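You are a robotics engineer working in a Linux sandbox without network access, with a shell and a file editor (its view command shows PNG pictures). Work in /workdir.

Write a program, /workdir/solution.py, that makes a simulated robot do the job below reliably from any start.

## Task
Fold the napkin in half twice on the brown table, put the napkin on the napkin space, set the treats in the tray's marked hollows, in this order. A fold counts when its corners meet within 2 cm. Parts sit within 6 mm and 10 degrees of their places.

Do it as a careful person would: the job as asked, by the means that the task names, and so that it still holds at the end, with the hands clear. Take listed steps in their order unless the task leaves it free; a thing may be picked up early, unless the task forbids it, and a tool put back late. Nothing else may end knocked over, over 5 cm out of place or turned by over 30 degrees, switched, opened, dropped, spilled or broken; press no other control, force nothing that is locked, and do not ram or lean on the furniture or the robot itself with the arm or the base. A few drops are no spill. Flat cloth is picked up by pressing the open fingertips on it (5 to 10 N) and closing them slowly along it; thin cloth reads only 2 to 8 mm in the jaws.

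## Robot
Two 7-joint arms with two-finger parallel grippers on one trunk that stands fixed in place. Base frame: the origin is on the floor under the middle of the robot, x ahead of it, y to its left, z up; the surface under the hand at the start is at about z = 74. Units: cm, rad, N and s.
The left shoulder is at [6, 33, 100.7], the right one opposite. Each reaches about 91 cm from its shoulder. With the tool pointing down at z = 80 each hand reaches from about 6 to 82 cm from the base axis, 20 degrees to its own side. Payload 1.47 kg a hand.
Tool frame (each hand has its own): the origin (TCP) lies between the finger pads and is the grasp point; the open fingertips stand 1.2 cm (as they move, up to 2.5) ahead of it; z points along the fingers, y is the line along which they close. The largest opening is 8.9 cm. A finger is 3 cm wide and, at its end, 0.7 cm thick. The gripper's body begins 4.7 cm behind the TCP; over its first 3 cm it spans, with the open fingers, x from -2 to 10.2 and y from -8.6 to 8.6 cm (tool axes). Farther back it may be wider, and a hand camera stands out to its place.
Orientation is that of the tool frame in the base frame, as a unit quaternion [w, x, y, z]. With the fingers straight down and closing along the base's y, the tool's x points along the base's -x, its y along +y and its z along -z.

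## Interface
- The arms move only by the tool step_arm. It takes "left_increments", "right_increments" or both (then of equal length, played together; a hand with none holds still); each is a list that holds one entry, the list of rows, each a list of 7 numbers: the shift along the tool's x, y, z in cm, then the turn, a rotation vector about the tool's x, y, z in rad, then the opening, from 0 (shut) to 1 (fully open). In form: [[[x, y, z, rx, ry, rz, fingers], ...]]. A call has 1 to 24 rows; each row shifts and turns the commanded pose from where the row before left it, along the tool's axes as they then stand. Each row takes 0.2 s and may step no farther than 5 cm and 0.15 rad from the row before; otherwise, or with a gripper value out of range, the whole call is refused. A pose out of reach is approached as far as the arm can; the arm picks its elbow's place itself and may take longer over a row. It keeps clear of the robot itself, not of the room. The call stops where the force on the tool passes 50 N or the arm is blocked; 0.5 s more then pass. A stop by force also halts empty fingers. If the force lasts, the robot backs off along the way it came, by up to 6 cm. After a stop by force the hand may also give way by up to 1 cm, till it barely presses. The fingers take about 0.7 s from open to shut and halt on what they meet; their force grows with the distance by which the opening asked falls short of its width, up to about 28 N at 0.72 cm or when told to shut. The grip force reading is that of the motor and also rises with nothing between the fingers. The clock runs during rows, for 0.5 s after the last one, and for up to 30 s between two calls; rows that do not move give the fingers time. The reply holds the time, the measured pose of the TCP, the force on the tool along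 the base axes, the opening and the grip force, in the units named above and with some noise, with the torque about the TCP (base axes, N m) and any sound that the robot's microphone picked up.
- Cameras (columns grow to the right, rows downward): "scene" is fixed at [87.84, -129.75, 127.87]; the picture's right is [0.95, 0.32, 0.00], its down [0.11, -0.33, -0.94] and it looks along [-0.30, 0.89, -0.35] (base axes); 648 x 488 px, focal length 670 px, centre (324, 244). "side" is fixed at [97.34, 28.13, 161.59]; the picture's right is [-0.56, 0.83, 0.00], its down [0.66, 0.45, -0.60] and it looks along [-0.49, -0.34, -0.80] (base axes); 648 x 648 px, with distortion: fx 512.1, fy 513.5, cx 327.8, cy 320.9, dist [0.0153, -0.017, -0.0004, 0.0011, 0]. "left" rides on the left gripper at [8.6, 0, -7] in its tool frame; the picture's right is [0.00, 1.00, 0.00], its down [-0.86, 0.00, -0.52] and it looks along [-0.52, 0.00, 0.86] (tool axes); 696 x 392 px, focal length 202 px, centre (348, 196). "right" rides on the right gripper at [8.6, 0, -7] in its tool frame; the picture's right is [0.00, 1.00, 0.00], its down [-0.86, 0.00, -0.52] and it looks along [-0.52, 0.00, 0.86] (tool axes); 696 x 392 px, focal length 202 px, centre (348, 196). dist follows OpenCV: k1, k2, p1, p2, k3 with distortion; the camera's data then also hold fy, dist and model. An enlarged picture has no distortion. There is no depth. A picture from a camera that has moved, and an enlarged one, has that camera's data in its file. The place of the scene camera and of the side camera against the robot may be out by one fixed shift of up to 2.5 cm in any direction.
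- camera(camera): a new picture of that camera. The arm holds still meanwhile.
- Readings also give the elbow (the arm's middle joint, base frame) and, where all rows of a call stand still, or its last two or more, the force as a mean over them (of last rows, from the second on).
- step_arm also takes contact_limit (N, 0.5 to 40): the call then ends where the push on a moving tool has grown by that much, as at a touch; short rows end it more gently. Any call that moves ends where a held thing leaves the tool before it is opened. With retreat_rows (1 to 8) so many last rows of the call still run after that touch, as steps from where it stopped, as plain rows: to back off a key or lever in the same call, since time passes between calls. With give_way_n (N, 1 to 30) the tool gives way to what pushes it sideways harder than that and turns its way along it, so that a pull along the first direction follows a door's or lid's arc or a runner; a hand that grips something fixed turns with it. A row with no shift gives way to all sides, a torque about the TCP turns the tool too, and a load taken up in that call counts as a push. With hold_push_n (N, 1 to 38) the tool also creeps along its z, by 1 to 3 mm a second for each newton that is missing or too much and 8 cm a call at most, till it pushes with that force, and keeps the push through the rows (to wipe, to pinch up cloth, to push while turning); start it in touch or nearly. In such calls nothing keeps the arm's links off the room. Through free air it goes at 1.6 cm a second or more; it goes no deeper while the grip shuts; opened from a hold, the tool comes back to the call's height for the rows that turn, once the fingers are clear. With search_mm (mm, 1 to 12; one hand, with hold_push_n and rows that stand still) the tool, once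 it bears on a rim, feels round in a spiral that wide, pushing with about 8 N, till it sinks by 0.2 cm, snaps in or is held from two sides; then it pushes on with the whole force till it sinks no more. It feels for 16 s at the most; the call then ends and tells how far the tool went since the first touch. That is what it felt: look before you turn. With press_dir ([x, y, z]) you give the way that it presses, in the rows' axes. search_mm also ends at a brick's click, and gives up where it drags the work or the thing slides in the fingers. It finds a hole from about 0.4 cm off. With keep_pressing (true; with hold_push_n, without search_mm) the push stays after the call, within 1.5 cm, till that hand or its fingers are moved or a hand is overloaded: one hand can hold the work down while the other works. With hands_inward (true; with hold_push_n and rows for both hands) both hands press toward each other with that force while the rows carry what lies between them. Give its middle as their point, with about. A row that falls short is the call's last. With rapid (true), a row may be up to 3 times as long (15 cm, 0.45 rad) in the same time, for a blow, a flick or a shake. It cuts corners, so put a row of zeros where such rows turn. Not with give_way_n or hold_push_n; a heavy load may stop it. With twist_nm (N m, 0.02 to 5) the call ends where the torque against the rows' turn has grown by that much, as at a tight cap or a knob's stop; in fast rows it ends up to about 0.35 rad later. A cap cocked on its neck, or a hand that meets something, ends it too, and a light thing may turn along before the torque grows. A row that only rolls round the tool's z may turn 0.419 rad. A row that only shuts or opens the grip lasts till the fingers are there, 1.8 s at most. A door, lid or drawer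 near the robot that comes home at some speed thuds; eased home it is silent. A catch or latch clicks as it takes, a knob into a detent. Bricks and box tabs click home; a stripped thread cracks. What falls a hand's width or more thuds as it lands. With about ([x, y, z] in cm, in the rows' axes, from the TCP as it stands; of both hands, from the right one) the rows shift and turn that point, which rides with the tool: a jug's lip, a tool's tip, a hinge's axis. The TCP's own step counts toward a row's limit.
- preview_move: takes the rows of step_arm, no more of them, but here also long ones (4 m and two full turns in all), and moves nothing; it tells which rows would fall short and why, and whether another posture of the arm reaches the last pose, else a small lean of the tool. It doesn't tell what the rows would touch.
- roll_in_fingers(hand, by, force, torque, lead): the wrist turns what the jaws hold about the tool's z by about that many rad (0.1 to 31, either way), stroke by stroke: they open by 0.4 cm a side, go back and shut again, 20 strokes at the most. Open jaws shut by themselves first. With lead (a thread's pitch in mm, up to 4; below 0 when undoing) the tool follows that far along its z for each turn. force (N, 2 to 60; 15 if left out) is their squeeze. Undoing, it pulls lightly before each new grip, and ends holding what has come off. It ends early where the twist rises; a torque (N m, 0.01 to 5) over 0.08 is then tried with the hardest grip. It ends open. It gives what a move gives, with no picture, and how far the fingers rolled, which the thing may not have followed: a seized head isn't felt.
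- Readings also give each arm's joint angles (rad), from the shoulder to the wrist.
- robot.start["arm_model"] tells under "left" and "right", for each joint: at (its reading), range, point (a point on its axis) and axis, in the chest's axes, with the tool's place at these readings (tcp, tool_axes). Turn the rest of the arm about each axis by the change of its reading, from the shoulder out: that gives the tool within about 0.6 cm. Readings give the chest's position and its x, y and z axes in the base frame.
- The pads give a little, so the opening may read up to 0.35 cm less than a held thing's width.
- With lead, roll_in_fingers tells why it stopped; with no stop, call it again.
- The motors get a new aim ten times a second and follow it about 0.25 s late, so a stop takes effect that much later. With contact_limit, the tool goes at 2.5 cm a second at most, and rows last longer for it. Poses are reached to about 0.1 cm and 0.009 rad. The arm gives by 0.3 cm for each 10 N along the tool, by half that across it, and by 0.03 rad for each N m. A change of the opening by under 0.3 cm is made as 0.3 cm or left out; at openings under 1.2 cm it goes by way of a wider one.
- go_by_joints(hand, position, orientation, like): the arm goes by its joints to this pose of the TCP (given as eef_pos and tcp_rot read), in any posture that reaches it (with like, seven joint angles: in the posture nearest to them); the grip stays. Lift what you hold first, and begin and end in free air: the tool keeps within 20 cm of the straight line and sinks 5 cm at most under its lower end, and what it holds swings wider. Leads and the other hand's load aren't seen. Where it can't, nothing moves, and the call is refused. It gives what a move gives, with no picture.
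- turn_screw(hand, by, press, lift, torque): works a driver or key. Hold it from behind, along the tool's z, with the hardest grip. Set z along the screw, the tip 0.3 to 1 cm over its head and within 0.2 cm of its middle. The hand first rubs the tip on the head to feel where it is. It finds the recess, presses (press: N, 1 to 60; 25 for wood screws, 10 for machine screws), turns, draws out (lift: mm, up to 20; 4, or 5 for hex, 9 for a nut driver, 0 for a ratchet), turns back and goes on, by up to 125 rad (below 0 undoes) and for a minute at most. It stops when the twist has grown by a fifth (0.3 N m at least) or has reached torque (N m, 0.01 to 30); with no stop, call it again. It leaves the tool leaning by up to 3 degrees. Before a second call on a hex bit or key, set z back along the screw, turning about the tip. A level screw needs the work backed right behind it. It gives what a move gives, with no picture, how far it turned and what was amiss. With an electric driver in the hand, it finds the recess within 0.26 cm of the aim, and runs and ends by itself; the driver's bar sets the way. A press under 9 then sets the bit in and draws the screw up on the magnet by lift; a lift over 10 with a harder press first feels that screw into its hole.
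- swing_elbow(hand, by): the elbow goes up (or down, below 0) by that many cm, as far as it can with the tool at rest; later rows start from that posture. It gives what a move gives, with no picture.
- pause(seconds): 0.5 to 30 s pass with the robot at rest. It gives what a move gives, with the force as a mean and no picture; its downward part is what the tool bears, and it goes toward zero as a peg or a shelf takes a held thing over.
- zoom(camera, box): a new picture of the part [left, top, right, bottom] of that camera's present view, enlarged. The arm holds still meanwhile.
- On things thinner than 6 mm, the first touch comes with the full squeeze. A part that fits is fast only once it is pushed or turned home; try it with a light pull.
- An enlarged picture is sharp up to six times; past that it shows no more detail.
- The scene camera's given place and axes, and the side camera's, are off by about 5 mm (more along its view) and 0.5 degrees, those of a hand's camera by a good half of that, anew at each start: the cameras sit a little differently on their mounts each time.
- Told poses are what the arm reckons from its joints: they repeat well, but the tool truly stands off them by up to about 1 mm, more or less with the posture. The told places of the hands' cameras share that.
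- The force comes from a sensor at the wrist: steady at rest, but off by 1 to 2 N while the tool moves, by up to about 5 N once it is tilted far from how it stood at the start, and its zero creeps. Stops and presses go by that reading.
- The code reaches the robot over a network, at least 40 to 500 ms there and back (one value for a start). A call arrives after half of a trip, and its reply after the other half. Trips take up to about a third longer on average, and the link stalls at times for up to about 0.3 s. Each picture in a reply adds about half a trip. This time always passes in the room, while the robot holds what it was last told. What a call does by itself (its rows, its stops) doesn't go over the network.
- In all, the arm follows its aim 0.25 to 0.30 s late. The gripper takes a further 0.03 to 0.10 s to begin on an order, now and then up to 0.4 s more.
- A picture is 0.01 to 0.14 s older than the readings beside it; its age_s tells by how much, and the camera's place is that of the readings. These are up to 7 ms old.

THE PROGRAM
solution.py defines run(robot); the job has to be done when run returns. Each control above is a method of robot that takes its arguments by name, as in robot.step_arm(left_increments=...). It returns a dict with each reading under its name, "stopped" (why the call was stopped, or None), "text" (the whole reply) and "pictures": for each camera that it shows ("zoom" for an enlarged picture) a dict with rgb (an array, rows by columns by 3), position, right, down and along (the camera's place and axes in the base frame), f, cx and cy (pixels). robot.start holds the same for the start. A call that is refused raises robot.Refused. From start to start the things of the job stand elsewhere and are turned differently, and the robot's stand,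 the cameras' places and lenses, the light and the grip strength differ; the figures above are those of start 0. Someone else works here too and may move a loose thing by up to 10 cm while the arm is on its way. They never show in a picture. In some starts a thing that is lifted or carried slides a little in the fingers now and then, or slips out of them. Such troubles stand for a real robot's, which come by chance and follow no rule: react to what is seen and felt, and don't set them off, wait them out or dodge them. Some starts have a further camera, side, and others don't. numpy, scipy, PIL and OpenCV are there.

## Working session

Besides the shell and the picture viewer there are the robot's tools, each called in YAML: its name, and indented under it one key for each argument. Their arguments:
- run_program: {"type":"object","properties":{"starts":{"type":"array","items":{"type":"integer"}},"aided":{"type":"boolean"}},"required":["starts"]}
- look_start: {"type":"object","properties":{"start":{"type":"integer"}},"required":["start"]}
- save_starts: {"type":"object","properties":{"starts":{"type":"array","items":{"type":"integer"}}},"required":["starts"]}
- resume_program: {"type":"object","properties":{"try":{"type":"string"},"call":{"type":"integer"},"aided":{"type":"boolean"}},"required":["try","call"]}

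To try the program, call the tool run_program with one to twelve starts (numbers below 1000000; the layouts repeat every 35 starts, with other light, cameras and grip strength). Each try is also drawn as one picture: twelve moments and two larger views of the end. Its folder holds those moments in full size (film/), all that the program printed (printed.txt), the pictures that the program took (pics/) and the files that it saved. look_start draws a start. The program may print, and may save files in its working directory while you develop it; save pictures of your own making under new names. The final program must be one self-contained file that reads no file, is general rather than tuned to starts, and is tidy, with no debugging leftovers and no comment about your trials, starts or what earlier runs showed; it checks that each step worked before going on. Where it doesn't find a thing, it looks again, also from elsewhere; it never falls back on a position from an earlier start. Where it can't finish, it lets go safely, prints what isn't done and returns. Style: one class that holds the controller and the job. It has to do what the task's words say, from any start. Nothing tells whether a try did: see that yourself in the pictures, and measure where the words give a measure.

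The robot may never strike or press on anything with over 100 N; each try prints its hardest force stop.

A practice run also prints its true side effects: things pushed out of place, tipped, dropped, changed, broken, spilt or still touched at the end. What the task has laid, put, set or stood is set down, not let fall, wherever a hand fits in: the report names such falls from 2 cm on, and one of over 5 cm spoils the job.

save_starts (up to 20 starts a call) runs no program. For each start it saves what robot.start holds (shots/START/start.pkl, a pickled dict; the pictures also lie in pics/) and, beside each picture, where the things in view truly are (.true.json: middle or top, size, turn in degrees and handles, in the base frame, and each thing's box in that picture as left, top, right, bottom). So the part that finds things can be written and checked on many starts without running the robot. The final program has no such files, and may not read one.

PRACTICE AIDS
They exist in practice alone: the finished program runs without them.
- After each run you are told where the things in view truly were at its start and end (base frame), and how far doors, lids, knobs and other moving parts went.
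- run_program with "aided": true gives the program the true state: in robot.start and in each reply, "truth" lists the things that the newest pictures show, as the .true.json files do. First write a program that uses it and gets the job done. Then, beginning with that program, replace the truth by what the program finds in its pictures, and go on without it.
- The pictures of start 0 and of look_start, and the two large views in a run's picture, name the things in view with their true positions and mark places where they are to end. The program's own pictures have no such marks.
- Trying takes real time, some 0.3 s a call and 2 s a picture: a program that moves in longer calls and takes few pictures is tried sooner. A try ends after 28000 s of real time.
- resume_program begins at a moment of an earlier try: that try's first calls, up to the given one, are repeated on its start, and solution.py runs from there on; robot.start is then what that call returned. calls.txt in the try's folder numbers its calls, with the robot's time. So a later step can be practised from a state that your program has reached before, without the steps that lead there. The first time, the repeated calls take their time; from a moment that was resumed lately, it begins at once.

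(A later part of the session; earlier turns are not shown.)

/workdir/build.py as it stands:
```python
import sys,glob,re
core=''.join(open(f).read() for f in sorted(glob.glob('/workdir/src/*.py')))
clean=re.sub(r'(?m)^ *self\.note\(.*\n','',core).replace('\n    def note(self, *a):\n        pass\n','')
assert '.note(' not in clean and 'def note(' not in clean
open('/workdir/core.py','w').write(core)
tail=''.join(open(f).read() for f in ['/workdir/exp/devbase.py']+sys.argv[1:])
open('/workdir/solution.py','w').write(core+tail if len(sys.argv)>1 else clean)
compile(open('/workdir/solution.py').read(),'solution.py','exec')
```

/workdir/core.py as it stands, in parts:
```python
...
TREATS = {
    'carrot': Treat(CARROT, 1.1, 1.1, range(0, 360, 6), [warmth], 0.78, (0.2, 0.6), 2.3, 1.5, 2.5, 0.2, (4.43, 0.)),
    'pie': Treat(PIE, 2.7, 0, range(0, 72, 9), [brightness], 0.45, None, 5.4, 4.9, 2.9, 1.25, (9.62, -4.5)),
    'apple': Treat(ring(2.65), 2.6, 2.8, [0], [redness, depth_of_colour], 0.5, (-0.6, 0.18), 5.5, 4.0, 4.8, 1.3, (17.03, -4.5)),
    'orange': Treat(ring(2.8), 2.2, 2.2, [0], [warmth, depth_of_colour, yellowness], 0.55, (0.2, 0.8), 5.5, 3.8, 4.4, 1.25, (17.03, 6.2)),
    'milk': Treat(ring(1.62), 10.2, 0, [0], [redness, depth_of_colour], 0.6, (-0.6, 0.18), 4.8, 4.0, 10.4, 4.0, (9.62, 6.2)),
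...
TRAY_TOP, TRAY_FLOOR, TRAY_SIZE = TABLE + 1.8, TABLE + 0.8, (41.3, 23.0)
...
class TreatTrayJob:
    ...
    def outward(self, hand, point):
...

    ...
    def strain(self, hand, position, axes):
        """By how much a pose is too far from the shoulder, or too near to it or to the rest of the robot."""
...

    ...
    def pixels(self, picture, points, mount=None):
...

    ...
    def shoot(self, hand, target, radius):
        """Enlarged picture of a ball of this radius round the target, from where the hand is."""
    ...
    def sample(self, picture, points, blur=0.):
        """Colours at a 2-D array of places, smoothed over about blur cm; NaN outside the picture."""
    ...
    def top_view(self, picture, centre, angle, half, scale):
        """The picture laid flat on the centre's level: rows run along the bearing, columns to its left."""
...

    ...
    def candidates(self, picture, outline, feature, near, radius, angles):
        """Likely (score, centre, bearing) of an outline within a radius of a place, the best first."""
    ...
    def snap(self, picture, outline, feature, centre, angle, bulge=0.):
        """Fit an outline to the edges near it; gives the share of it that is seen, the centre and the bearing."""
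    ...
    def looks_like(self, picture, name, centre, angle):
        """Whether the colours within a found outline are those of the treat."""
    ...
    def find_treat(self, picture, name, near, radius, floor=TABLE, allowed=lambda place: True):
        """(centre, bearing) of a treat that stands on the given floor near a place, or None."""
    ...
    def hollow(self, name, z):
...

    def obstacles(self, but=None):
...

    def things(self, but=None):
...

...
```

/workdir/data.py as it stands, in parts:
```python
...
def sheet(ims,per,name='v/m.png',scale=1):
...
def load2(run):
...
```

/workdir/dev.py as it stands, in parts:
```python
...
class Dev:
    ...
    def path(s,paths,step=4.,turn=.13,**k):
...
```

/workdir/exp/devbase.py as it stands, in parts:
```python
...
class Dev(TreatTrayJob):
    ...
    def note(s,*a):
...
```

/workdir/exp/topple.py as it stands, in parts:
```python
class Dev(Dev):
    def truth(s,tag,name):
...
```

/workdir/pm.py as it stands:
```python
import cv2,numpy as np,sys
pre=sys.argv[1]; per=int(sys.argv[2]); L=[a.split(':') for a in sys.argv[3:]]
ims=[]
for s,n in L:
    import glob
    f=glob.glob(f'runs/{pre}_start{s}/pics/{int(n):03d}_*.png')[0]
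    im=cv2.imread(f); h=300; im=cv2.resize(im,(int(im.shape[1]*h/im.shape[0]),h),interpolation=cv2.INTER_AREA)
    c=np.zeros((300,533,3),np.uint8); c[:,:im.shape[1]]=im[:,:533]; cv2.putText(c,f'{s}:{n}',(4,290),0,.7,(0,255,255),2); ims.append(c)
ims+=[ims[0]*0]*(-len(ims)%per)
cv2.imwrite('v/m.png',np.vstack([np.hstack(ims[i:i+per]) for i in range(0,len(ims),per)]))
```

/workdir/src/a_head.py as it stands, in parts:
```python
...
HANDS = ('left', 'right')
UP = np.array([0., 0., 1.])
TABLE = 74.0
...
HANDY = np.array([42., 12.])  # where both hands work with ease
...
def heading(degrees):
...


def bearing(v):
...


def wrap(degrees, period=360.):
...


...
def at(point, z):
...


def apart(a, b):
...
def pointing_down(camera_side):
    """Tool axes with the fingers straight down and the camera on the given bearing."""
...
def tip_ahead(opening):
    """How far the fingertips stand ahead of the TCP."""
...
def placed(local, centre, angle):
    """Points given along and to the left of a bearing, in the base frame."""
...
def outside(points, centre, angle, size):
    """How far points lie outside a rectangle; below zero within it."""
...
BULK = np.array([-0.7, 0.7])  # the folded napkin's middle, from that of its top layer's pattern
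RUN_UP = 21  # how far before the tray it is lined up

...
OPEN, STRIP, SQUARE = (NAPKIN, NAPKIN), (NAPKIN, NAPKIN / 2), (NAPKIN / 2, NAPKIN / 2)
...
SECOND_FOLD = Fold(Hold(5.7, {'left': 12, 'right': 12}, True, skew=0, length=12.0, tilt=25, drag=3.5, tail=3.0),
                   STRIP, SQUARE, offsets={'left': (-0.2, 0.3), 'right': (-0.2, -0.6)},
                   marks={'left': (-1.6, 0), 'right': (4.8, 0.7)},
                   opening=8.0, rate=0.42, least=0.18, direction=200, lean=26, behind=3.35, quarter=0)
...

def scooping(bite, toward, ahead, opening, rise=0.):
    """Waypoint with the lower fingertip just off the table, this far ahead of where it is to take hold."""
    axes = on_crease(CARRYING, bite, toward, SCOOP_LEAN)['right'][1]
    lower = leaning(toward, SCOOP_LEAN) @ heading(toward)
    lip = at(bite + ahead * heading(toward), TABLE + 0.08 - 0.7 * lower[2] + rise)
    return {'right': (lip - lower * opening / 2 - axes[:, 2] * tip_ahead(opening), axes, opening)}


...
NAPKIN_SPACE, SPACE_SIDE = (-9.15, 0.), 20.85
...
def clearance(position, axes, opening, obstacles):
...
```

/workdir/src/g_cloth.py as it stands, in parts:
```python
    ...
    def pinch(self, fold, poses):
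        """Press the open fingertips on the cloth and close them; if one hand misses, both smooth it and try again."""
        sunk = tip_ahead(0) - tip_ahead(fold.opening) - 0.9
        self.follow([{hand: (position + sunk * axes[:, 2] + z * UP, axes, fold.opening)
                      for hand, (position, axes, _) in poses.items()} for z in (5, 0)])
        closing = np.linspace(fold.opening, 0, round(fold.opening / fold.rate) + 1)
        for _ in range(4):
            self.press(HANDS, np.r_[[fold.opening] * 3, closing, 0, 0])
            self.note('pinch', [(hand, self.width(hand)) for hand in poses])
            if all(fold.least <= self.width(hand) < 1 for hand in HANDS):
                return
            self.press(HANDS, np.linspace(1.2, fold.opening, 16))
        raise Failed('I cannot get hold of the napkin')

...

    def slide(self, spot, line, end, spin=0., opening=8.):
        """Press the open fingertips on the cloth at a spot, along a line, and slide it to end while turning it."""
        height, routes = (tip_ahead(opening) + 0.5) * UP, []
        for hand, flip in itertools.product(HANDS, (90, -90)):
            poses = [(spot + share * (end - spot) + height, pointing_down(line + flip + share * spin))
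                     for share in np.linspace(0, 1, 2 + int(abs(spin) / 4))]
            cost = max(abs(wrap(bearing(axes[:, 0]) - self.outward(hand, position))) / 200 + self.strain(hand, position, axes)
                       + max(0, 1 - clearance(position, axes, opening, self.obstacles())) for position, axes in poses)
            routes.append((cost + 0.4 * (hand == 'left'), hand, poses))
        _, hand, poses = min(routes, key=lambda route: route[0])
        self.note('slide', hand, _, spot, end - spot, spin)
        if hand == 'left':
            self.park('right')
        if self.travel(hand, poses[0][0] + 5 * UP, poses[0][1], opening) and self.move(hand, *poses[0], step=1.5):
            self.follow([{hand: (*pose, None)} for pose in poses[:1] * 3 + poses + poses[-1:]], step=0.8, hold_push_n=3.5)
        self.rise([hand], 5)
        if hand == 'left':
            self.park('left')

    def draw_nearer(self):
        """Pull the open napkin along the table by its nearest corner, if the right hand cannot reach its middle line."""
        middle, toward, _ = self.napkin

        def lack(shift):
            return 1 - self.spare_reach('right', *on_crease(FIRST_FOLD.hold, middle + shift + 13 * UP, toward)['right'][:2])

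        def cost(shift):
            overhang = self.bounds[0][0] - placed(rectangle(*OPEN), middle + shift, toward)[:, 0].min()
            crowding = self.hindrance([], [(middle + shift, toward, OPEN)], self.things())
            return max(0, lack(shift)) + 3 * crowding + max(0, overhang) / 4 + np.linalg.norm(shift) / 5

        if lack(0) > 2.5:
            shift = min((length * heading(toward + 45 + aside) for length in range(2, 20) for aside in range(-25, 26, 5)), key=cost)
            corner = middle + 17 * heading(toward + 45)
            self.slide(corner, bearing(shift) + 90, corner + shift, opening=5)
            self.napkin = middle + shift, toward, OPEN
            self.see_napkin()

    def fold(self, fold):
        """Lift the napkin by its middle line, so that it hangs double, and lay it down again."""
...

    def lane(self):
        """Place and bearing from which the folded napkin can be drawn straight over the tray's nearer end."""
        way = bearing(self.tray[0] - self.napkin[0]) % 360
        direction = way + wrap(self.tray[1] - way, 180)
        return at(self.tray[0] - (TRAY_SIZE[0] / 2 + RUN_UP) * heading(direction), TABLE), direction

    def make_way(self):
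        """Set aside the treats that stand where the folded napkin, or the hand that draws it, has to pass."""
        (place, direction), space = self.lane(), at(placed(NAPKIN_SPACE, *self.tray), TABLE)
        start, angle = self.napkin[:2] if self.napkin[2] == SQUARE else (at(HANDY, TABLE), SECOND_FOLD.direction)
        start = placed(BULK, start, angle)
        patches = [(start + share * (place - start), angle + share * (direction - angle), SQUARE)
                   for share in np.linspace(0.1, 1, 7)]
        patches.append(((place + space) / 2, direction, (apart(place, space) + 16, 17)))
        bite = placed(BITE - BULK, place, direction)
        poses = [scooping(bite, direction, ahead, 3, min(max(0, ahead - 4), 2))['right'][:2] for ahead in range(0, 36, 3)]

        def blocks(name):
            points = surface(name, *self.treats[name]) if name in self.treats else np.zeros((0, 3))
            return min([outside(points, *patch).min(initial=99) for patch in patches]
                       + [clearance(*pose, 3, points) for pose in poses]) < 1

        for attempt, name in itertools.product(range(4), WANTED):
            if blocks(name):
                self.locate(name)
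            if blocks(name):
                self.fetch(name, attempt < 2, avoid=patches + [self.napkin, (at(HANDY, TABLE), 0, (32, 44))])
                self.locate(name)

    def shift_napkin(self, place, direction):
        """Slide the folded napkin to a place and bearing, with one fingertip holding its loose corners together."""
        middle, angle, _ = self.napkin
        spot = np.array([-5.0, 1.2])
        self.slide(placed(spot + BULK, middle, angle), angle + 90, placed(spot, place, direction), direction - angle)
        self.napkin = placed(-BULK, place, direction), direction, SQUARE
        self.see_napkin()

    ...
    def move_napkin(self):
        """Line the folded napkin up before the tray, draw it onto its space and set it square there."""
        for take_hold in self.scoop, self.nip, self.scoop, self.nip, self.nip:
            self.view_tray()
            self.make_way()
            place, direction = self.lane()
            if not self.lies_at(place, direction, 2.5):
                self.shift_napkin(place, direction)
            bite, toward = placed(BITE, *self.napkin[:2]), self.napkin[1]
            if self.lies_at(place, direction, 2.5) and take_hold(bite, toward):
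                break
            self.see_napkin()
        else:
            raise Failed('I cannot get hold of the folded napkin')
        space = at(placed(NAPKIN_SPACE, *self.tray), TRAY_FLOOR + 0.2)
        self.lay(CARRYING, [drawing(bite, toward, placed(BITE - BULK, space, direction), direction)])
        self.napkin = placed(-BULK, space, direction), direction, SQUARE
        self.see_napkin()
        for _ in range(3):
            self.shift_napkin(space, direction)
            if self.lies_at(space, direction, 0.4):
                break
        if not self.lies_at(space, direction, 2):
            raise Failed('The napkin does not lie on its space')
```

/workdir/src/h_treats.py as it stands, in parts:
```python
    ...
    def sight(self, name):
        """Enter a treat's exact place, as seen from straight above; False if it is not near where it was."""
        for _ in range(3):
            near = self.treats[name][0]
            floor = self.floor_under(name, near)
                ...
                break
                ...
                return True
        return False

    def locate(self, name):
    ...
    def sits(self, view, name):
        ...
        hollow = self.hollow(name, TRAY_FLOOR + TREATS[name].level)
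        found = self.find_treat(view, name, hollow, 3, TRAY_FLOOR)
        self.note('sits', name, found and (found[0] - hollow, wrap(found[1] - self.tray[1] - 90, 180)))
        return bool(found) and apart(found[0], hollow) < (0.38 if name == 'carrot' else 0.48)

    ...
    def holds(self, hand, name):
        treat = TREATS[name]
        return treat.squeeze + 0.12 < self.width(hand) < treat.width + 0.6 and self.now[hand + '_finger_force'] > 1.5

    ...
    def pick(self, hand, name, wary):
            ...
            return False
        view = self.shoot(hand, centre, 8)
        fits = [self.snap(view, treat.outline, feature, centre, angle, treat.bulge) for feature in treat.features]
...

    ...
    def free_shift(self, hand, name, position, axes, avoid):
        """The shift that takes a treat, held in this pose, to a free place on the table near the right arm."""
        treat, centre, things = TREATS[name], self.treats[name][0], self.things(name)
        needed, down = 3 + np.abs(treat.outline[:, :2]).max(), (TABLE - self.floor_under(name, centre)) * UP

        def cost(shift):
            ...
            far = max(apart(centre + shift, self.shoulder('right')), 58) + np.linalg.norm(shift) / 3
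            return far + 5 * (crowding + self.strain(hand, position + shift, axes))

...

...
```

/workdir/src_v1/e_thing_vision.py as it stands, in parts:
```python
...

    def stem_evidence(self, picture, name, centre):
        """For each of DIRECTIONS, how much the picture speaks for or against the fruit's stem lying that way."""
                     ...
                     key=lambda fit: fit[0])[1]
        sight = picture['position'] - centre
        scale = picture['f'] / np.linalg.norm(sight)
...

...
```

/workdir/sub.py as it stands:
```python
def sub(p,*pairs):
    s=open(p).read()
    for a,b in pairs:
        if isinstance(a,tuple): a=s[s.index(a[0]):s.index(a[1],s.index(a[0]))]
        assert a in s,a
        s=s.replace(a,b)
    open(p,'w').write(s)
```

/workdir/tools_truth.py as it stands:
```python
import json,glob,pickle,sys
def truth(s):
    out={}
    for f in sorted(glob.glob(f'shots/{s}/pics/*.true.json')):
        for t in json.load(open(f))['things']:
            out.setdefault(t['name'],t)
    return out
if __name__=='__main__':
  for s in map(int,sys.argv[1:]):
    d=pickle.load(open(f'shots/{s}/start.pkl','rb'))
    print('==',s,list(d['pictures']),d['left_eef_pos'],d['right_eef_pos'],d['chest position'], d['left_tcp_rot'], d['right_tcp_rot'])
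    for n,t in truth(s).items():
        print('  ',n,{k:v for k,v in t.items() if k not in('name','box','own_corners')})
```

View /workdir/v/m.png

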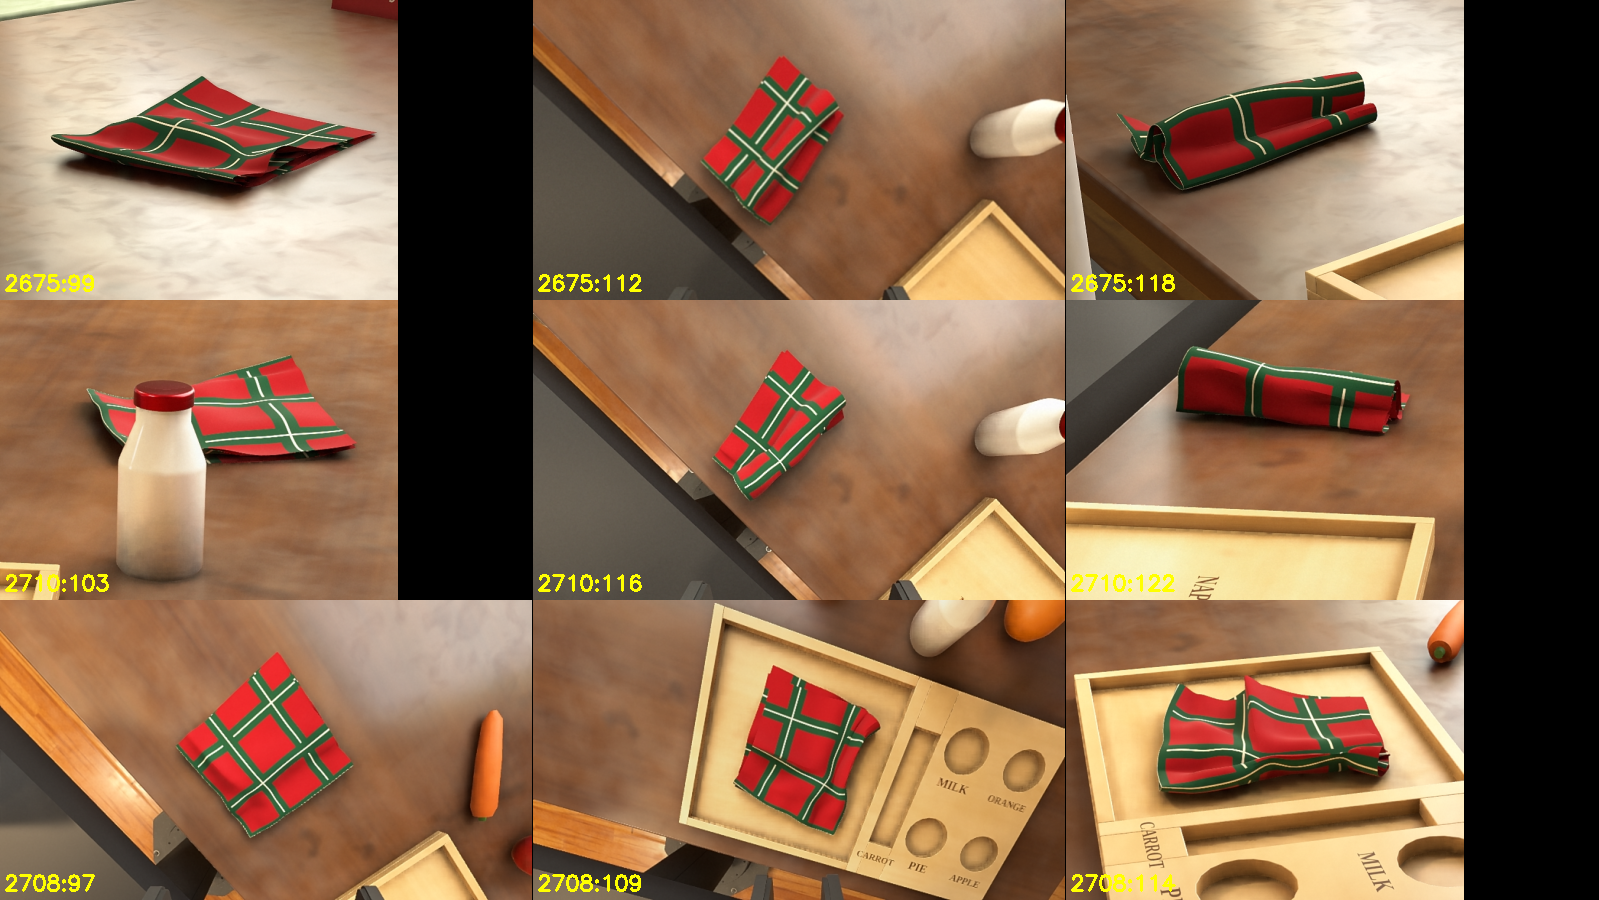

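```bash
cd /workdir; python - <<'E'
from sub import sub
sub('src/a_head.py',
("RUN_UP = 21  # how far before the tray it is lined up","RUN_UP = 41.5, 56  # least and most distance from the tray's middle at which it is lined up"),
("def scooping(bite,",'''def lining_up(middle, angle, place, direction):
    """(middle, bearing) of the folded napkin as it is first turned and then slid."""
    return ([(middle, turned) for turned in np.linspace(angle, direction, 2 + int(abs(direction - angle) / 4))]
            + [(point, direction) for point in np.linspace(middle, place, 2 + int(apart(middle, place) / 3))[1:]])


def scooping(bite,'''))
sub('src/g_cloth.py',
(("    def slide(self, spot, line, end","        _, hand, poses = min(routes"),'''    def slide(self, path, opening):
        """Press the open fingertips on the cloth and slide it; the path gives their middle and the line they stand on."""
        height, routes = (tip_ahead(opening) + 0.5) * UP, []
        for hand, flip in itertools.product(HANDS, (90, -90)):
            poses = [(spot + height, pointing_down(line + flip)) for spot, line in path]
            cost = max(abs(wrap(bearing(axes[:, 0]) - self.outward(hand, position))) / 200 + self.strain(hand, position, axes)
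                       + max(0, 1 - clearance(position, axes, opening, self.obstacles())) for position, axes in poses)
            routes.append((cost + 0.4 * (hand == 'left'), hand, poses))
'''),
("self.note('slide', hand, _, spot, end - spot, spin)","self.note('slide', hand, _, path[0][0], path[-1][0] - path[0][0], path[-1][1] - path[0][1])"),
("self.slide(corner, bearing(shift) + 90, corner + shift, opening=5)","self.slide([(spot, bearing(shift) + 90) for spot in (corner, corner + shift)], 5)"),
(("    def lane(self):","        patches.append(((place + space)"),'''    def lane(self, start):
        """Place near start, and bearing, from which the folded napkin can be drawn straight over the tray's end."""
        way = bearing(self.tray[0] - start) % 360
        direction = way + wrap(self.tray[1] - way, 180)
        run_up = np.clip((self.tray[0] - start) @ heading(direction), *RUN_UP)
        return at(self.tray[0] - run_up * heading(direction), TABLE), direction

    def make_way(self):
        """Set aside the treats that stand where the folded napkin, or the hand that draws it, has to pass."""
        start, angle = self.napkin[:2] if self.napkin[2] == SQUARE else (at(HANDY + (3, -2), TABLE), SECOND_FOLD.direction)
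        start = placed(BULK, start, angle)
        (place, direction), space = self.lane(start), at(placed(NAPKIN_SPACE, *self.tray), TABLE)
        patches = [(*step, SQUARE) for step in lining_up(start, angle, place, direction)[2:]]
'''),
("for ahead in range(0, 36, 3)]","\n                 for ahead in np.arange(0, apart(place, space) + 4, 3)]"),
(("        spot = np.array([-5.0, 1.2])","        self.napkin = placed(-BULK, place"),'''        steps = lining_up(placed(BULK, middle, angle), angle, place, direction)
        self.slide([(placed((-5.0, 1.2), *step), step[1] + 90) for step in steps], 8)
'''),
("place, direction = self.lane()\n","place, direction = self.lane(self.napkin[0])\n"),
("np.r_[[fold.opening] * 3, closing, 0, 0]","np.r_[[fold.opening] * 3, closing, 0, 0]"))
E
grep -n "poses = \[scooping" -A2 src/g_cloth.py
python pm.py 065 3 2421:235 2421:237 2421:239; grep -E "sits|tray " runs/065_start2421/log.txt | tail -20 | cut -c1-200; cat t8.py; cat exp/job.py; cat exp/devbase.py
```

```text
194:        poses = [scooping(bite, direction, ahead, 3, min(max(0, ahead - 4), 2))['right'][:2] 
195-                 for ahead in np.arange(0, apart(place, space) + 4, 3)]
196-
221|474 sits apple ([0.  0.2 0. ] -4.31)
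221|474 sits carrot ([-0.02  0.11  0.  ] -0.12)
227|481 tray 0.92 ([-0.02 -0.07  0.  ] -0.02)
229|485 tray 0.49 ([0.49 0.1  0.  ] -0.54)
231|487 tray 0 ()
233|490 tray 0.72 ([ 0.18 -0.    0.  ] -0.11)
235|493 tray 0.92 ([-0.17 -0.    0.  ] 0.07)
237|497 tray 0 ()
243|506 tray 0.92 ([-0.01 -0.02  0.  ] 0.06)
245|509 tray 0.52 ([0.38 0.17 0.  ] -0.77)
247|512 tray 0 ()
249|514 tray 0.75 ([-0.23 -0.14  0.  ] 0.61)
251|518 tray 0.91 ([-0.14 -0.01  0.  ] 0.13)
253|522 tray 0 ()
259|531 tray 0.92 ([-0.02 -0.    0.  ] 0.03)
261|534 tray 0.56 ([0.32 0.12 0.  ] -0.97)
263|537 tray 0 ()
265|539 tray 0.74 ([-0.13 -0.11  0.  ] 0.83)
267|543 tray 0.92 ([-0.18 -0.03  0.  ] 0.11)
269|547 tray 0 ()
import data,core,numpy as np,pickle,sys
from core import *
from t7 import N
np.set_printoptions(precision=2,suppress=True,linewidth=200)
R=[x for x in pickle.load(open('/tmp/t7.pkl','rb')) if x[3] and not x[4]]; cache={}; seen={}
for tag,k,where,_,_,n,_,_ in R:
    seen[tag,k,where]=seen.get((tag,k,where),0)+1
    if seen[tag,k,where]>int(sys.argv[1]): continue
    r='runs/%s_start%s'%tuple(tag.split('_'))
    if r not in cache: cache={r:data.load2(r)}
    j,P,T=cache[r]; p=dict([q for q in P if q['n']==n][0],hand='right'); j.tray=at(T['wooden treat tray']['centre'],TRAY_TOP),T['wooden treat tray']['yaw']; t=TREATS[k]
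    c=at(T[N[k]]['centre'],TABLE+t.level) if where=='table' else j.hollow(k,TRAY_FLOOR+t.level); v=c-p['position']; o=''
    for f in t.features:
        cs=[x for x in j.candidates(p,t.outline,f,c,3,t.turns) if apart(x[1],c)<1.5][:1]
        o+=' | '+('%.2f %s %.2f'%(cs[0][0],'ok' if j.looks_like(p,k,*cs[0][1:]) else 'COL',j.snap(p,t.outline,f,*cs[0][1:],t.bulge)[0]) if cs else '-')
    rgb=np.nanmedian(j.sample(p,placed(.55*t.outline[None,:,:2],c,T[N[k]]['yaw'] if where=='table' else j.tray[1]+90))[0],0)
    print(tag[4:],k[0],where[:2],n,'%.0f°'%np.degrees(np.arccos(-v[2]/np.linalg.norm(v))),rgb.round().astype(int),o)
class Dev(Dev):
    def lead(s,hold,steps): TreatTrayJob.lead(s,hold,steps)
    def move_napkin(s):
        super().move_napkin(); d=s.napkin[1]; t=s.T['napkin']
        s.note('landed',(np.array(t['centre'])-placed(NAPKIN_SPACE,*s.tray))@np.c_[heading(d),heading(d+90)],'dir',d,'top',t['top_z'])
@guarded
def run(j):
    j.note('VAR',j.start_no%35)
    try: j.work()
    finally:
        j.cloth('end',13); j.snapshot('end',j.tray[0],24); print(*getattr(j,'gaps',[]),j.report_treats(),'real %.0f'%(time.time()-j.t0))

import pickle,time,traceback,os,re
np.set_printoptions(precision=2,suppress=True,linewidth=200,legacy='1.25')
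def fmt(x):
    if isinstance(x,(float,np.floating)): return '%.2f'%x
    if isinstance(x,(tuple,list)): return '('+' '.join(map(fmt,x))+')'
    return str(x).replace('\n',' | ')
TN=dict(milk='small milk bottle',pie='mince pie',orange='small orange',apple='small apple',carrot='carrot',tray='wooden treat tray',napkin='napkin')
class Dev(TreatTrayJob):
    def __init__(s,robot):
        super().__init__(robot); s.T={}; s.t0=time.time(); s.sheet=[]; s.start_no=int(re.search(r'start(\d+)',os.getcwd()).group(1)); s.eat(robot.start); s.n=0
    def eat(s,r):
        for t in r.get('truth') or []:
            k={v:k for k,v in TN.items()}.get(t['name'])
            if k: s.T[k]=t
    def note(s,*a):
        with open('log.txt','a') as f: print('%d|%.0f'%(s.n,s.now['time_s']),*map(fmt,a),file=f)
    def call(s,c,**k):
        s.n+=1
        try: r=super().call(c,**k)
        except s.robot.Refused as e: s.note('REFUSED',c,str(e)[:200]); raise
        s.eat(r)
        if r.get('stopped') and 'contact_limit' not in k: s.note('STOPPED',c,r['stopped'],r['text'][:200])
        if c=='zoom' and k['camera'] in HANDS:
            with open('cams.txt','a') as f: print(s.n,k['camera'],*s.mount[k['camera']],file=f)
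        return r
    def follow(s,w,*a,**k):
        ok=super().follow(w,*a,**k)
        if not ok and not s.now['stopped']: s.note('SHORT',{h:(s.pose(h)[0]-w[-1][h][0]).round(1) for h in w[-1]},s.now['text'][:200])
        return ok
    def snapshot(s,tag,c,rad=24,cam='scene'):
        P=s.robot.start['pictures'][cam]; H,W=P['rgb'].shape[:2]
        v=np.array(c,float)-P['position']; z=v@P['along']; u=P['cx']+P['f']*(v@P['right'])/z; w=P['cy']+P['f']*(v@P['down'])/z
        a=P['f']*rad/z; b=a*.75
        r=s.call('zoom',camera=cam,box=[int(np.clip(u-a,0,W-20)),int(np.clip(w-b,0,H-20)),int(np.clip(u+a,20,W)),int(np.clip(w+b,20,H))])
        im=cv2.resize(r['pictures']['zoom']['rgb'][...,::-1],(400,300),interpolation=cv2.INTER_AREA)
        cv2.putText(im,tag,(4,16),0,.55,(255,255,0),2); s.sheet.append(im)
        ims=s.sheet+[im*0]*(-len(s.sheet)%4)
        cv2.imwrite('sheet.png',np.vstack([np.hstack(ims[i:i+4]) for i in range(0,len(ims),4)]))
    def report_treats(s):
        out=[]
        if 'tray' not in s.T: return ''
        for n in WANTED:
            t=s.T[n]; h=placed(TREATS[n].hollow,np.array(s.T['tray']['centre']),s.tray[1])
            out.append('%s %.2f z%.1f t%s'%(n[:3],apart(t['centre'],h),t['centre'][2],t['tilt']))
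        return ' '.join(out)
def guarded(f):
    def run(robot):
        j=Dev(robot)
        try: f(j)
        except Exception as e:
            j.note(traceback.format_exc()); print('EXC',repr(e)[:100])
    return run
class Dev(Dev):
    def cloth(s,tag,rad=16,c=None):
        m,a,size=s.napkin; s.snapshot(tag,m if c is None else c,rad)
        t=s.T.get('napkin')
        if not t: return
        c=np.array(t['own_corners']); B=np.c_[heading(a),heading(a+90),UP]; k=(c-m)@B
        if size==STRIP: s.gap=max(np.linalg.norm(c[0]-c[3]),np.linalg.norm(c[1]-c[2]))
        else: s.gap=max(np.linalg.norm(p-q) for p in c for q in c)
        s.note('CLOTH',tag,'gap',s.gap,'along',k[:,0].round(1),'across',k[:,1].round(1),'z',c[:,2],'top',t['top_z'],'open',t['lies_open'],'ctr',((np.array(t['centre'])-m)@B).round(1),'at',m,a)
        s.gaps=getattr(s,'gaps',[])+['%s %.1f'%(tag,s.gap)]
    def see_napkin(s):
        before=s.napkin
        try: return super().see_napkin()
        finally:
            s.note('expected-off',(s.napkin[0]-before[0])@np.c_[heading(before[1]),heading(before[1]+90)],s.napkin[1]-before[1])
            s.cloth({OPEN:'open',STRIP:'strip',SQUARE:'square' if s.napkin[0][2]<74.5 else 'tray'}[s.napkin[2]],20 if s.napkin[2]!=SQUARE else 13)
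    def lead(s,hold,steps):
        super().lead(hold,steps); s.note('led',[s.width(h) for h in hold.splay],'real %.0f'%(time.time()-s.t0))
        if len(steps)==10:
            s.snapshot('hang',steps[-1][0]-7*UP,18); t=s.T.get('napkin'); a=steps[-1][1]
            if t: s.note('HANG',((np.array(t['own_corners'])-steps[-1][0])@np.c_[heading(a),heading(a+90),UP]).T.round(1).tolist())
    def pinch(s,fold,poses):
        super().pinch(fold,poses); s.ws=getattr(s,'ws',[])+[s.width(h) for h in poses]
```

View /workdir/v/m.png

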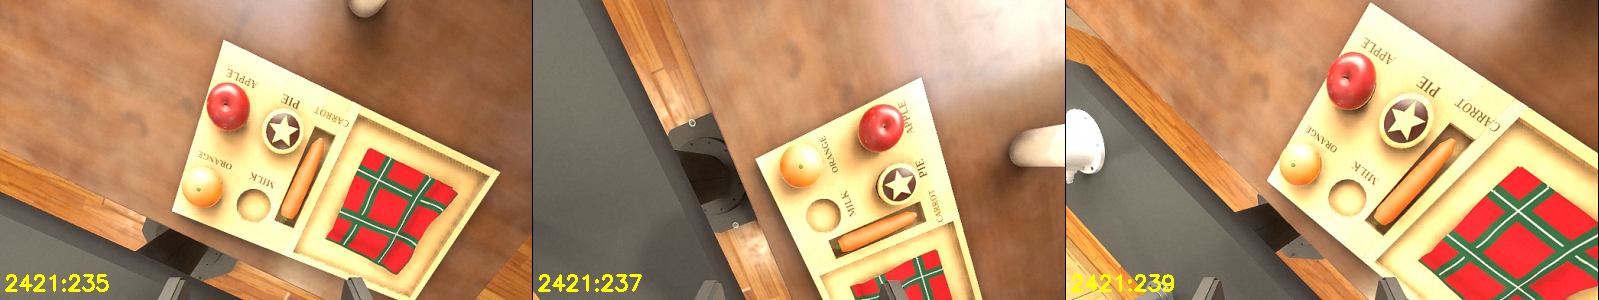

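```bash
cd /workdir; python build.py exp/job.py; sed -n '/def load2/,$p' data.py; cat > t17.py <<'E'
import data,core,numpy as np,sys
from core import *
np.set_printoptions(precision=2,suppress=True,linewidth=200)
j,P,T=data.load2('runs/065_start2421')
k='orange'; t=TREATS[k]
for p in P:
  if 232<=p['n']<=275:
    p=dict(p,hand='right'); j.tray=at(T['wooden treat tray']['centre'],TRAY_TOP),T['wooden treat tray']['yaw']
    c=j.hollow(k,TRAY_FLOOR+t.level); o=''
    if np.isnan(j.sample(p,c[None,None])).any(): continue
    for f in t.features:
        cs=[x for x in j.candidates(p,t.outline,f,c,3,t.turns) if apart(x[1],c)<1.5][:1]
        o+=' | '+('%.2f %s %.2f %.2f'%(cs[0][0],'ok' if j.looks_like(p,k,*cs[0][1:]) else 'COL',*(lambda s:(s[0],apart(s[1],c)))(j.snap(p,t.outline,f,*cs[0][1:],t.bulge))) if cs else '-')
    rgb=j.sample(p,placed(np.multiply.outer((0.35, 0.55, 0.75), t.outline[:, :2]),c,0)).reshape(-1,3)
    print(p['n'],np.nanpercentile(rgb,[20,50,80],axis=0).round().astype(int).tolist(),o)
E
python t17.py
```

```text
def load2(run):
    s=int(run.split('start')[1]); calls={}
    for l in open(run+'/calls.txt'):
        m=re.match(r'\s*(\d+)',l)
        if m: calls[int(m[1])]=l
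    pics=[]
    for f in sorted(glob.glob(run+'/pics/*_zoom.json')):
        d=json.load(open(f)); p={k:(np.array(v) if isinstance(v,list) else v) for k,v in d.items()}
        p['rgb']=cv2.imread(f[:-4]+'png')[...,::-1].copy(); p['n']=int(f.split('/')[-1][:3]); pics.append(p)
    class R: pass
    R.start=pickle.load(open('shots/0/start.pkl','rb'))
    return core.TreatTrayJob(R),pics,truth(s%35) if s%35<20 else None
def each():
    for s,(r,m) in sorted(pickle.load(open('mounts.pkl','rb')).items()):
        j,P,T=load2(r); j.mount=m
        for p,h in zip(P,'left right left left left right right right right right right right right right'.split()): p['hand']=h
        yield s,j,P,T
def pics(run):
    """zoom pictures of a Dev run by call number"""
    j,P,T=load2(run); out={}
    cams=[l.split() for l in open(run+'/cams.txt')]
    P=[p for p in P if p['rgb'].shape[:2]==(392,696)]
    for p,c in zip(P,cams):
        p['hand']=c[1]; j.mount[c[1]]=np.array(c[2:],float); out[int(c[0])]=p
    return j,out
def label(im,t):
    im=np.ascontiguousarray(np.nan_to_num(im).clip(0,255).astype('uint8')); cv2.putText(im,str(t),(4,22),0,.8,(0,255,255),2); return im
235 [[254, 191, 89], [255, 239, 154], [255, 254, 201]]  | - | - | 0.58 COL 0.56 0.21
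237 [[253, 193, 99], [254, 235, 152], [255, 254, 209]]  | 0.40 ok 0.50 0.33 | - | 0.57 COL 0.42 0.58
239 [[253, 193, 92], [255, 236, 149], [255, 254, 216]]  | - | - | 0.57 COL 0.25 0.43
242 [[254, 202, 114], [255, 234, 158], [255, 253, 193]]  | 0.33 ok 0.72 0.56 | - | 0.54 ok 0.36 0.73
252 [[254, 203, 104], [255, 250, 166], [255, 255, 223]]  | - | - | 0.58 COL 0.53 0.47
260 [[253, 200, 109], [255, 237, 153], [255, 254, 204]]  | - | - | 0.58 COL 0.44 0.30
262 [[254, 199, 104], [254, 237, 154], [255, 254, 208]]  | 0.40 ok 0.69 0.48 | - | 0.57 COL 0.36 0.47
264 [[254, 203, 105], [255, 243, 155], [255, 255, 216]]  | - | - | 0.57 COL 0.22 0.38
266 [[254, 192, 104], [254, 227, 150], [255, 253, 201]]  | - | - | 0.54 ok 0.31 0.52
275 [[253, 194, 103], [255, 226, 147], [255, 254, 210]]  | - | - | 0.59 ok 0.53 0.08
```

```bash
cd /workdir; cat t7.py; ls /tmp/t7.pkl; ls -d runs/* | sed 's/_start.*//' | uniq -c | tail -22 | tr '\n' ' '; grep -E "down|sits orange|stem orange" runs/065_start2421/log.txt | cut -c1-150; cat runs/065_start2421/printed.txt | tail -8 | cut -c1-300
```

```text
"""treat detection over all stored right-hand pictures; misses between detections are shown"""
import data,core,numpy as np,glob,re,sys,pickle,cv2,os
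from core import *
from tools_truth import truth
from multiprocessing import Pool
N=dict(milk='small milk bottle',pie='mince pie',orange='small orange',apple='small apple',carrot='carrot')
def one(r):
    s=int(r.split('start')[1]); j,P,T=data.load2(r); P=[dict(p,hand='right') for p in P if p['rgb'].shape[:2]==(392,696)]
    j.tray=at(T['wooden treat tray']['centre'],TRAY_TOP),T['wooden treat tray']['yaw']; out=[]
    for k in WANTED:
        if N[k] not in T: continue
        for where,c,fl in ('table',at(T[N[k]]['centre'],TABLE+TREATS[k].level),TABLE),('tray',j.hollow(k,TRAY_FLOOR+TREATS[k].level),TRAY_FLOOR):
            seq=[]
            for p in P:
                u=j.pixels(p,placed(TREATS[k].outline[:,:2]*1.1,c,T[N[k]]['yaw'] if where=='table' else j.tray[1]+90)); v=c-p['position']; d=np.linalg.norm(v)
                if v@p['along']<=0 or d>62 or d<24 or u.min()<0 or u[:,0].max()>695 or u[:,1].max()>391 or -v[2]/d<.78: continue
                y=(u[:,1].max()-p['cy'])/p['f']
                if y>.2: continue
                f=j.find_treat(p,k,c,3,fl); ok=bool(f) and apart(f[0],c)<1.5
                crop=np.nan_to_num(j.top_view(p,c,180,(7,7),7)[0]).astype('uint8')
                seq.append((ok,p['n'],crop,f and f[0]-c))
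            oks=[i for i,x in enumerate(seq) if x[0]]
            for i,x in enumerate(seq):
                present=(i<=oks[-1] if where=='table' else i>=oks[0]) if oks else where=='table'
                out.append((r[5:8]+'_%d'%s,k,where,present,*x))
    return out
if __name__=='__main__':
    runs=[r for p in sys.argv[1:] for r in sorted(glob.glob(f'runs/{p}*'))]
    R=sum(Pool(2).map(one,runs),[]); pickle.dump(R,open('/tmp/t7.pkl','wb'))
    for k in WANTED: print(k,[(w,sum(x[4] for x in R if x[1:4]==(k,w,True)),sum(1 for x in R if x[1:4]==(k,w,True))) for w in('table','tray')])
    ims=[]
    for x in R:
        if x[3] and not x[4]:
            im=x[6].copy(); cv2.putText(im,'%s %s %d'%(x[0][4:],x[1][0],x[5]),(1,10),0,.38,(0,255,255),1); ims.append(im)
    print(len(ims)); data.sheet(ims[:180],18)
/tmp/t7.pkl
     12 runs/045      12 runs/046      10 runs/047      12 runs/048      12 runs/049      12 runs/050      12 runs/051      12 runs/052      12 runs/054      12 runs/055      12 runs/056      12 runs/057      12 runs/058      12 runs/059      12 runs/060      12 runs/061      12 runs/062      12 runs/063      12 runs/064      12 runs/065      12 runs/066      12 runs/067 124|294 down carrot -0.10 2.38
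142|329 down pie 0.05 5.23
166|376 down apple -0.05 5.38
182|396 stem orange 0 0.25 0.00 0.00
193|422 down orange 0.08 5.23
198|429 sits orange None
200|432 sits orange None
202|434 sits orange ([-1.22 -1.62  0.  ] -4.48)
216|466 down milk 0.01 4.72
I cannot find the orange.
I cannot find the orange.
I cannot find the orange.
I cannot seat the orange. Not done: set the treats in their hollows.
strip 0.2 square 0.7 square 0.6 tray 0.8 tray 0.8 end 0.8 car 0.09 z75.9 t89 pie 0.10 z76.2 t0 app 0.15 z77.2 t0 ora 0.23 z77.0 t0 mil 0.21 z80.0 t0 real 1197
```

```bash
cd /workdir; cat > t18.py <<'E'
import pickle,numpy as np,data,core,glob,cv2
from core import *
from multiprocessing import Pool
def one(r):
    s=int(r.split('start')[1]); j,P,T=data.load2(r)
    if T is None:
        import json
        from tools_truth import truth
        try: T=truth(s%35)
        except Exception: return []
    P=[dict(p,hand='right') for p in P if p['rgb'].shape[:2]==(392,696)]
    j.tray=at(T['wooden treat tray']['centre'],TRAY_TOP),T['wooden treat tray']['yaw']; k='orange'; t=TREATS[k]; c=j.hollow(k,TRAY_FLOOR+t.level); out=[]
    for p in P:
        u=j.pixels(p,placed(t.outline[:,:2]*1.4,c,0)); v=c-p['position']; d=np.linalg.norm(v)
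        if v@p['along']<=0 or d>45 or d<24 or u.min()<0 or u[:,0].max()>695 or u[:,1].max()>391 or -v[2]/d<.85: continue
        if (u[:,1].max()-p['cy'])/p['f']>.2: continue
        f=j.find_treat(p,k,c,3,TRAY_FLOOR); ok=bool(f) and apart(f[0],c)<1
        R,G,B=j.sample(p,placed(np.multiply.outer((.35,.55,.75),t.outline[:,:2]),c,0)).T
        col=np.mean((R>1.2*G)&(R>1.9*B)&(R>.9*np.percentile(R,90)))
        sh=max(j.snap(p,t.outline,ft,c,0,t.bulge)[0] for ft in t.features)
        out.append((r[5:8]+'_%d'%s,p['n'],ok,col,sh,np.percentile(R,10),np.nan_to_num(j.top_view(p,c,180,(5,5),7)[0]).astype('uint8')))
    return out
if __name__=='__main__':
    R=sum(Pool(2).map(one,sorted(glob.glob('runs/065*')+glob.glob('runs/052*')+glob.glob('runs/051*'))),[]); pickle.dump(R,open('/tmp/t18.pkl','wb'))
    N=[x for x in R if not x[2]]; N.sort(key=lambda x:-x[3]); ims=[]
    for x in N[:80]:
        im=cv2.resize(x[-1],(100,100)); cv2.putText(im,'%.2f %.2f %d'%x[3:6],(1,10),0,.38,(0,0,255),1); ims.append(im)
    data.sheet(ims,16); print(len(R),len(N),np.percentile([x[3] for x in R if x[2]],[1,5,50]))
E
time python t18.py; grep -n "def sheet" -A6 data.py
```

```text
122 71 [0.37037037 0.48611111 0.80555556]
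10:def sheet(ims,per,name='v/m.png',scale=1):
11-    ims=list(ims); H=max(i.shape[0] for i in ims); W=max(i.shape[1] for i in ims)
12-    ims=[np.pad(i if i.ndim==3 else np.dstack([i]*3),((0,H-i.shape[0]),(0,W-i.shape[1]),(0,0))) for i in ims]; ims+=[ims[0]*0]*(-len(ims)%per)
13-    M=np.vstack([np.hstack(ims[i:i+per]) for i in range(0,len(ims),per)])
14-    cv2.imwrite(name,cv2.resize(M.clip(0,255).astype('uint8'),None,fx=scale,fy=scale,interpolation=cv2.INTER_AREA)[...,::-1])
15-import glob,json,re
16-from tools_truth import truth
real	0m14.370s
user	0m21.265s
sys	0m2.330s
```

View /workdir/v/m.png

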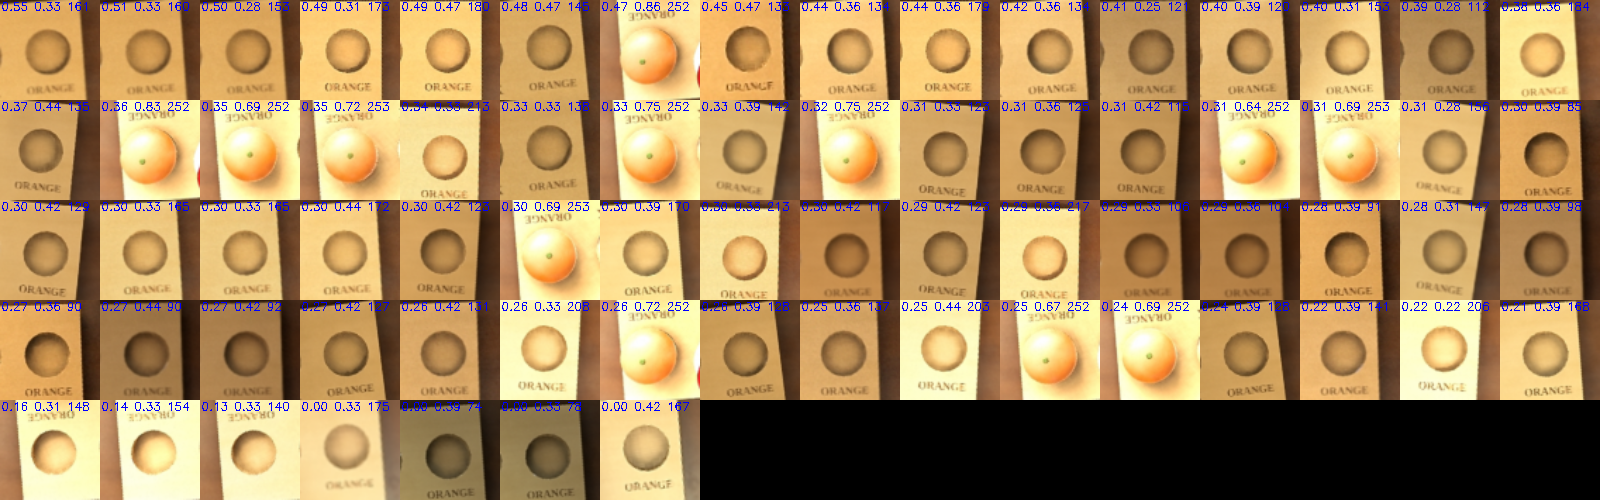

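```bash
cd /workdir; python - <<'E'
from sub import sub
sub('src/e_thing_vision.py',
("    def stem_evidence(self",'''    def refit(self, picture, name, centre, angle):
        """(share that is seen, centre, bearing) of a treat's outline, fitted from where it is thought to be."""
        treat = TREATS[name]
        return sorted((self.snap(picture, treat.outline, feature, centre, angle, treat.bulge)
                       for feature in treat.features), key=lambda fit: -fit[0])

    def still_at(self, picture, name, centre, angle, least, leeway):
        return any(share > least and apart(place, centre) < leeway
                   for share, place, _ in self.refit(picture, name, centre, angle))

    def stem_evidence(self'''),
(("        treat = TREATS[name]\n        centre = max((self.snap","        sight = picture['position'] - centre"),"        centre = self.refit(picture, name, centre, 0)[0][1]\n"),
('"""(share that is seen, centre, bearing) of a treat\'s outline, fitted from where it is thought to be."""','"""Fits (share seen, centre, bearing) of a treat\'s outline from where it is thought to be, the best first."""'))
sub('src/h_treats.py',
("""        found = self.find_treat(view, name, hollow, 3, TRAY_FLOOR)
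""","""        if name == 'orange' and self.still_at(view, name, hollow, 0, 0.6, 0.45):  # glare may wash its colour out
            return True
        found = self.find_treat(view, name, hollow, 3, TRAY_FLOOR)
"""),
(("        view = self.shoot(hand, centre, 8)","            return False\n        return self.grip"),"""        if wary and not self.still_at(self.shoot(hand, centre, 8), name, centre, angle, 0.5, 0.7):
"""),
("""        treat, centre, things = TREATS[name], self.treats[name][0], self.things(name)
""","""        treat, centre, things = TREATS[name], self.treats[name][0], self.things(name)
        tall = things[things[:, 2] > TABLE + 5.5]
"""),
("""            return far + 5 * (crowding + self.strain(hand, position + shift, axes))""",
"""            passes = outside(tall, centre + shift / 2, bearing(shift), (np.linalg.norm(shift), 13)).min(initial=1) < 0
            return far + 5 * (crowding + passes + self.strain(hand, position + shift, axes))"""))
E
sed -i 's/ \+$//' src/*.py; grep -n "fetch\|again" runs/065_start2416/log.txt | head; grep -n "" runs/065_start2416/log.txt | grep -A14 "fetch" | sed -n 1,60p | cut -c1-170
```

```text
4:31|57 again pie ((1.00 [ 0.08 -0.    0.  ]))
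5:33|63 fetch right [55.56  0.27 76.7 ] [  9.58 -26.31   0.  ] 14.29 0.00
5:33|63 fetch right [55.56  0.27 76.7 ] [  9.58 -26.31   0.  ] 14.29 0.00
6:34|65 STOPPED step_arm stopped in row 8 (right hand): the held thing left the tool; the commanded pose is now the measured one time_s: 65.0 | left_eef_pos: [41.85, 47.1
7:47|97 tray 0.79 ([0.09 0.03 0.  ] -0.12)
8:49|99 tray 0.82 ([ 0.04 -0.02  0.  ] 0.04)
9:51|101 tray 0.55 ([-0.06  0.16  0.  ] -0.03)
10:53|103 tray 0.84 ([ 0.13 -0.14  0.  ] 0.03)
11:55|105 tray 0.99 ([-0.2  -0.08  0.  ] 0.03)
12:57|109 tray 0 ()
13:62|116 CLOTH end gap 44.83 along [ 15.4  15.  -16.9 -16.5] across [-15.7  15.4  15.4 -16.5] z [74.  74.  74.1 74. ] top 75.20 open 1.00 ctr [-0.9 -0.3  0.2] at [59.33 
```

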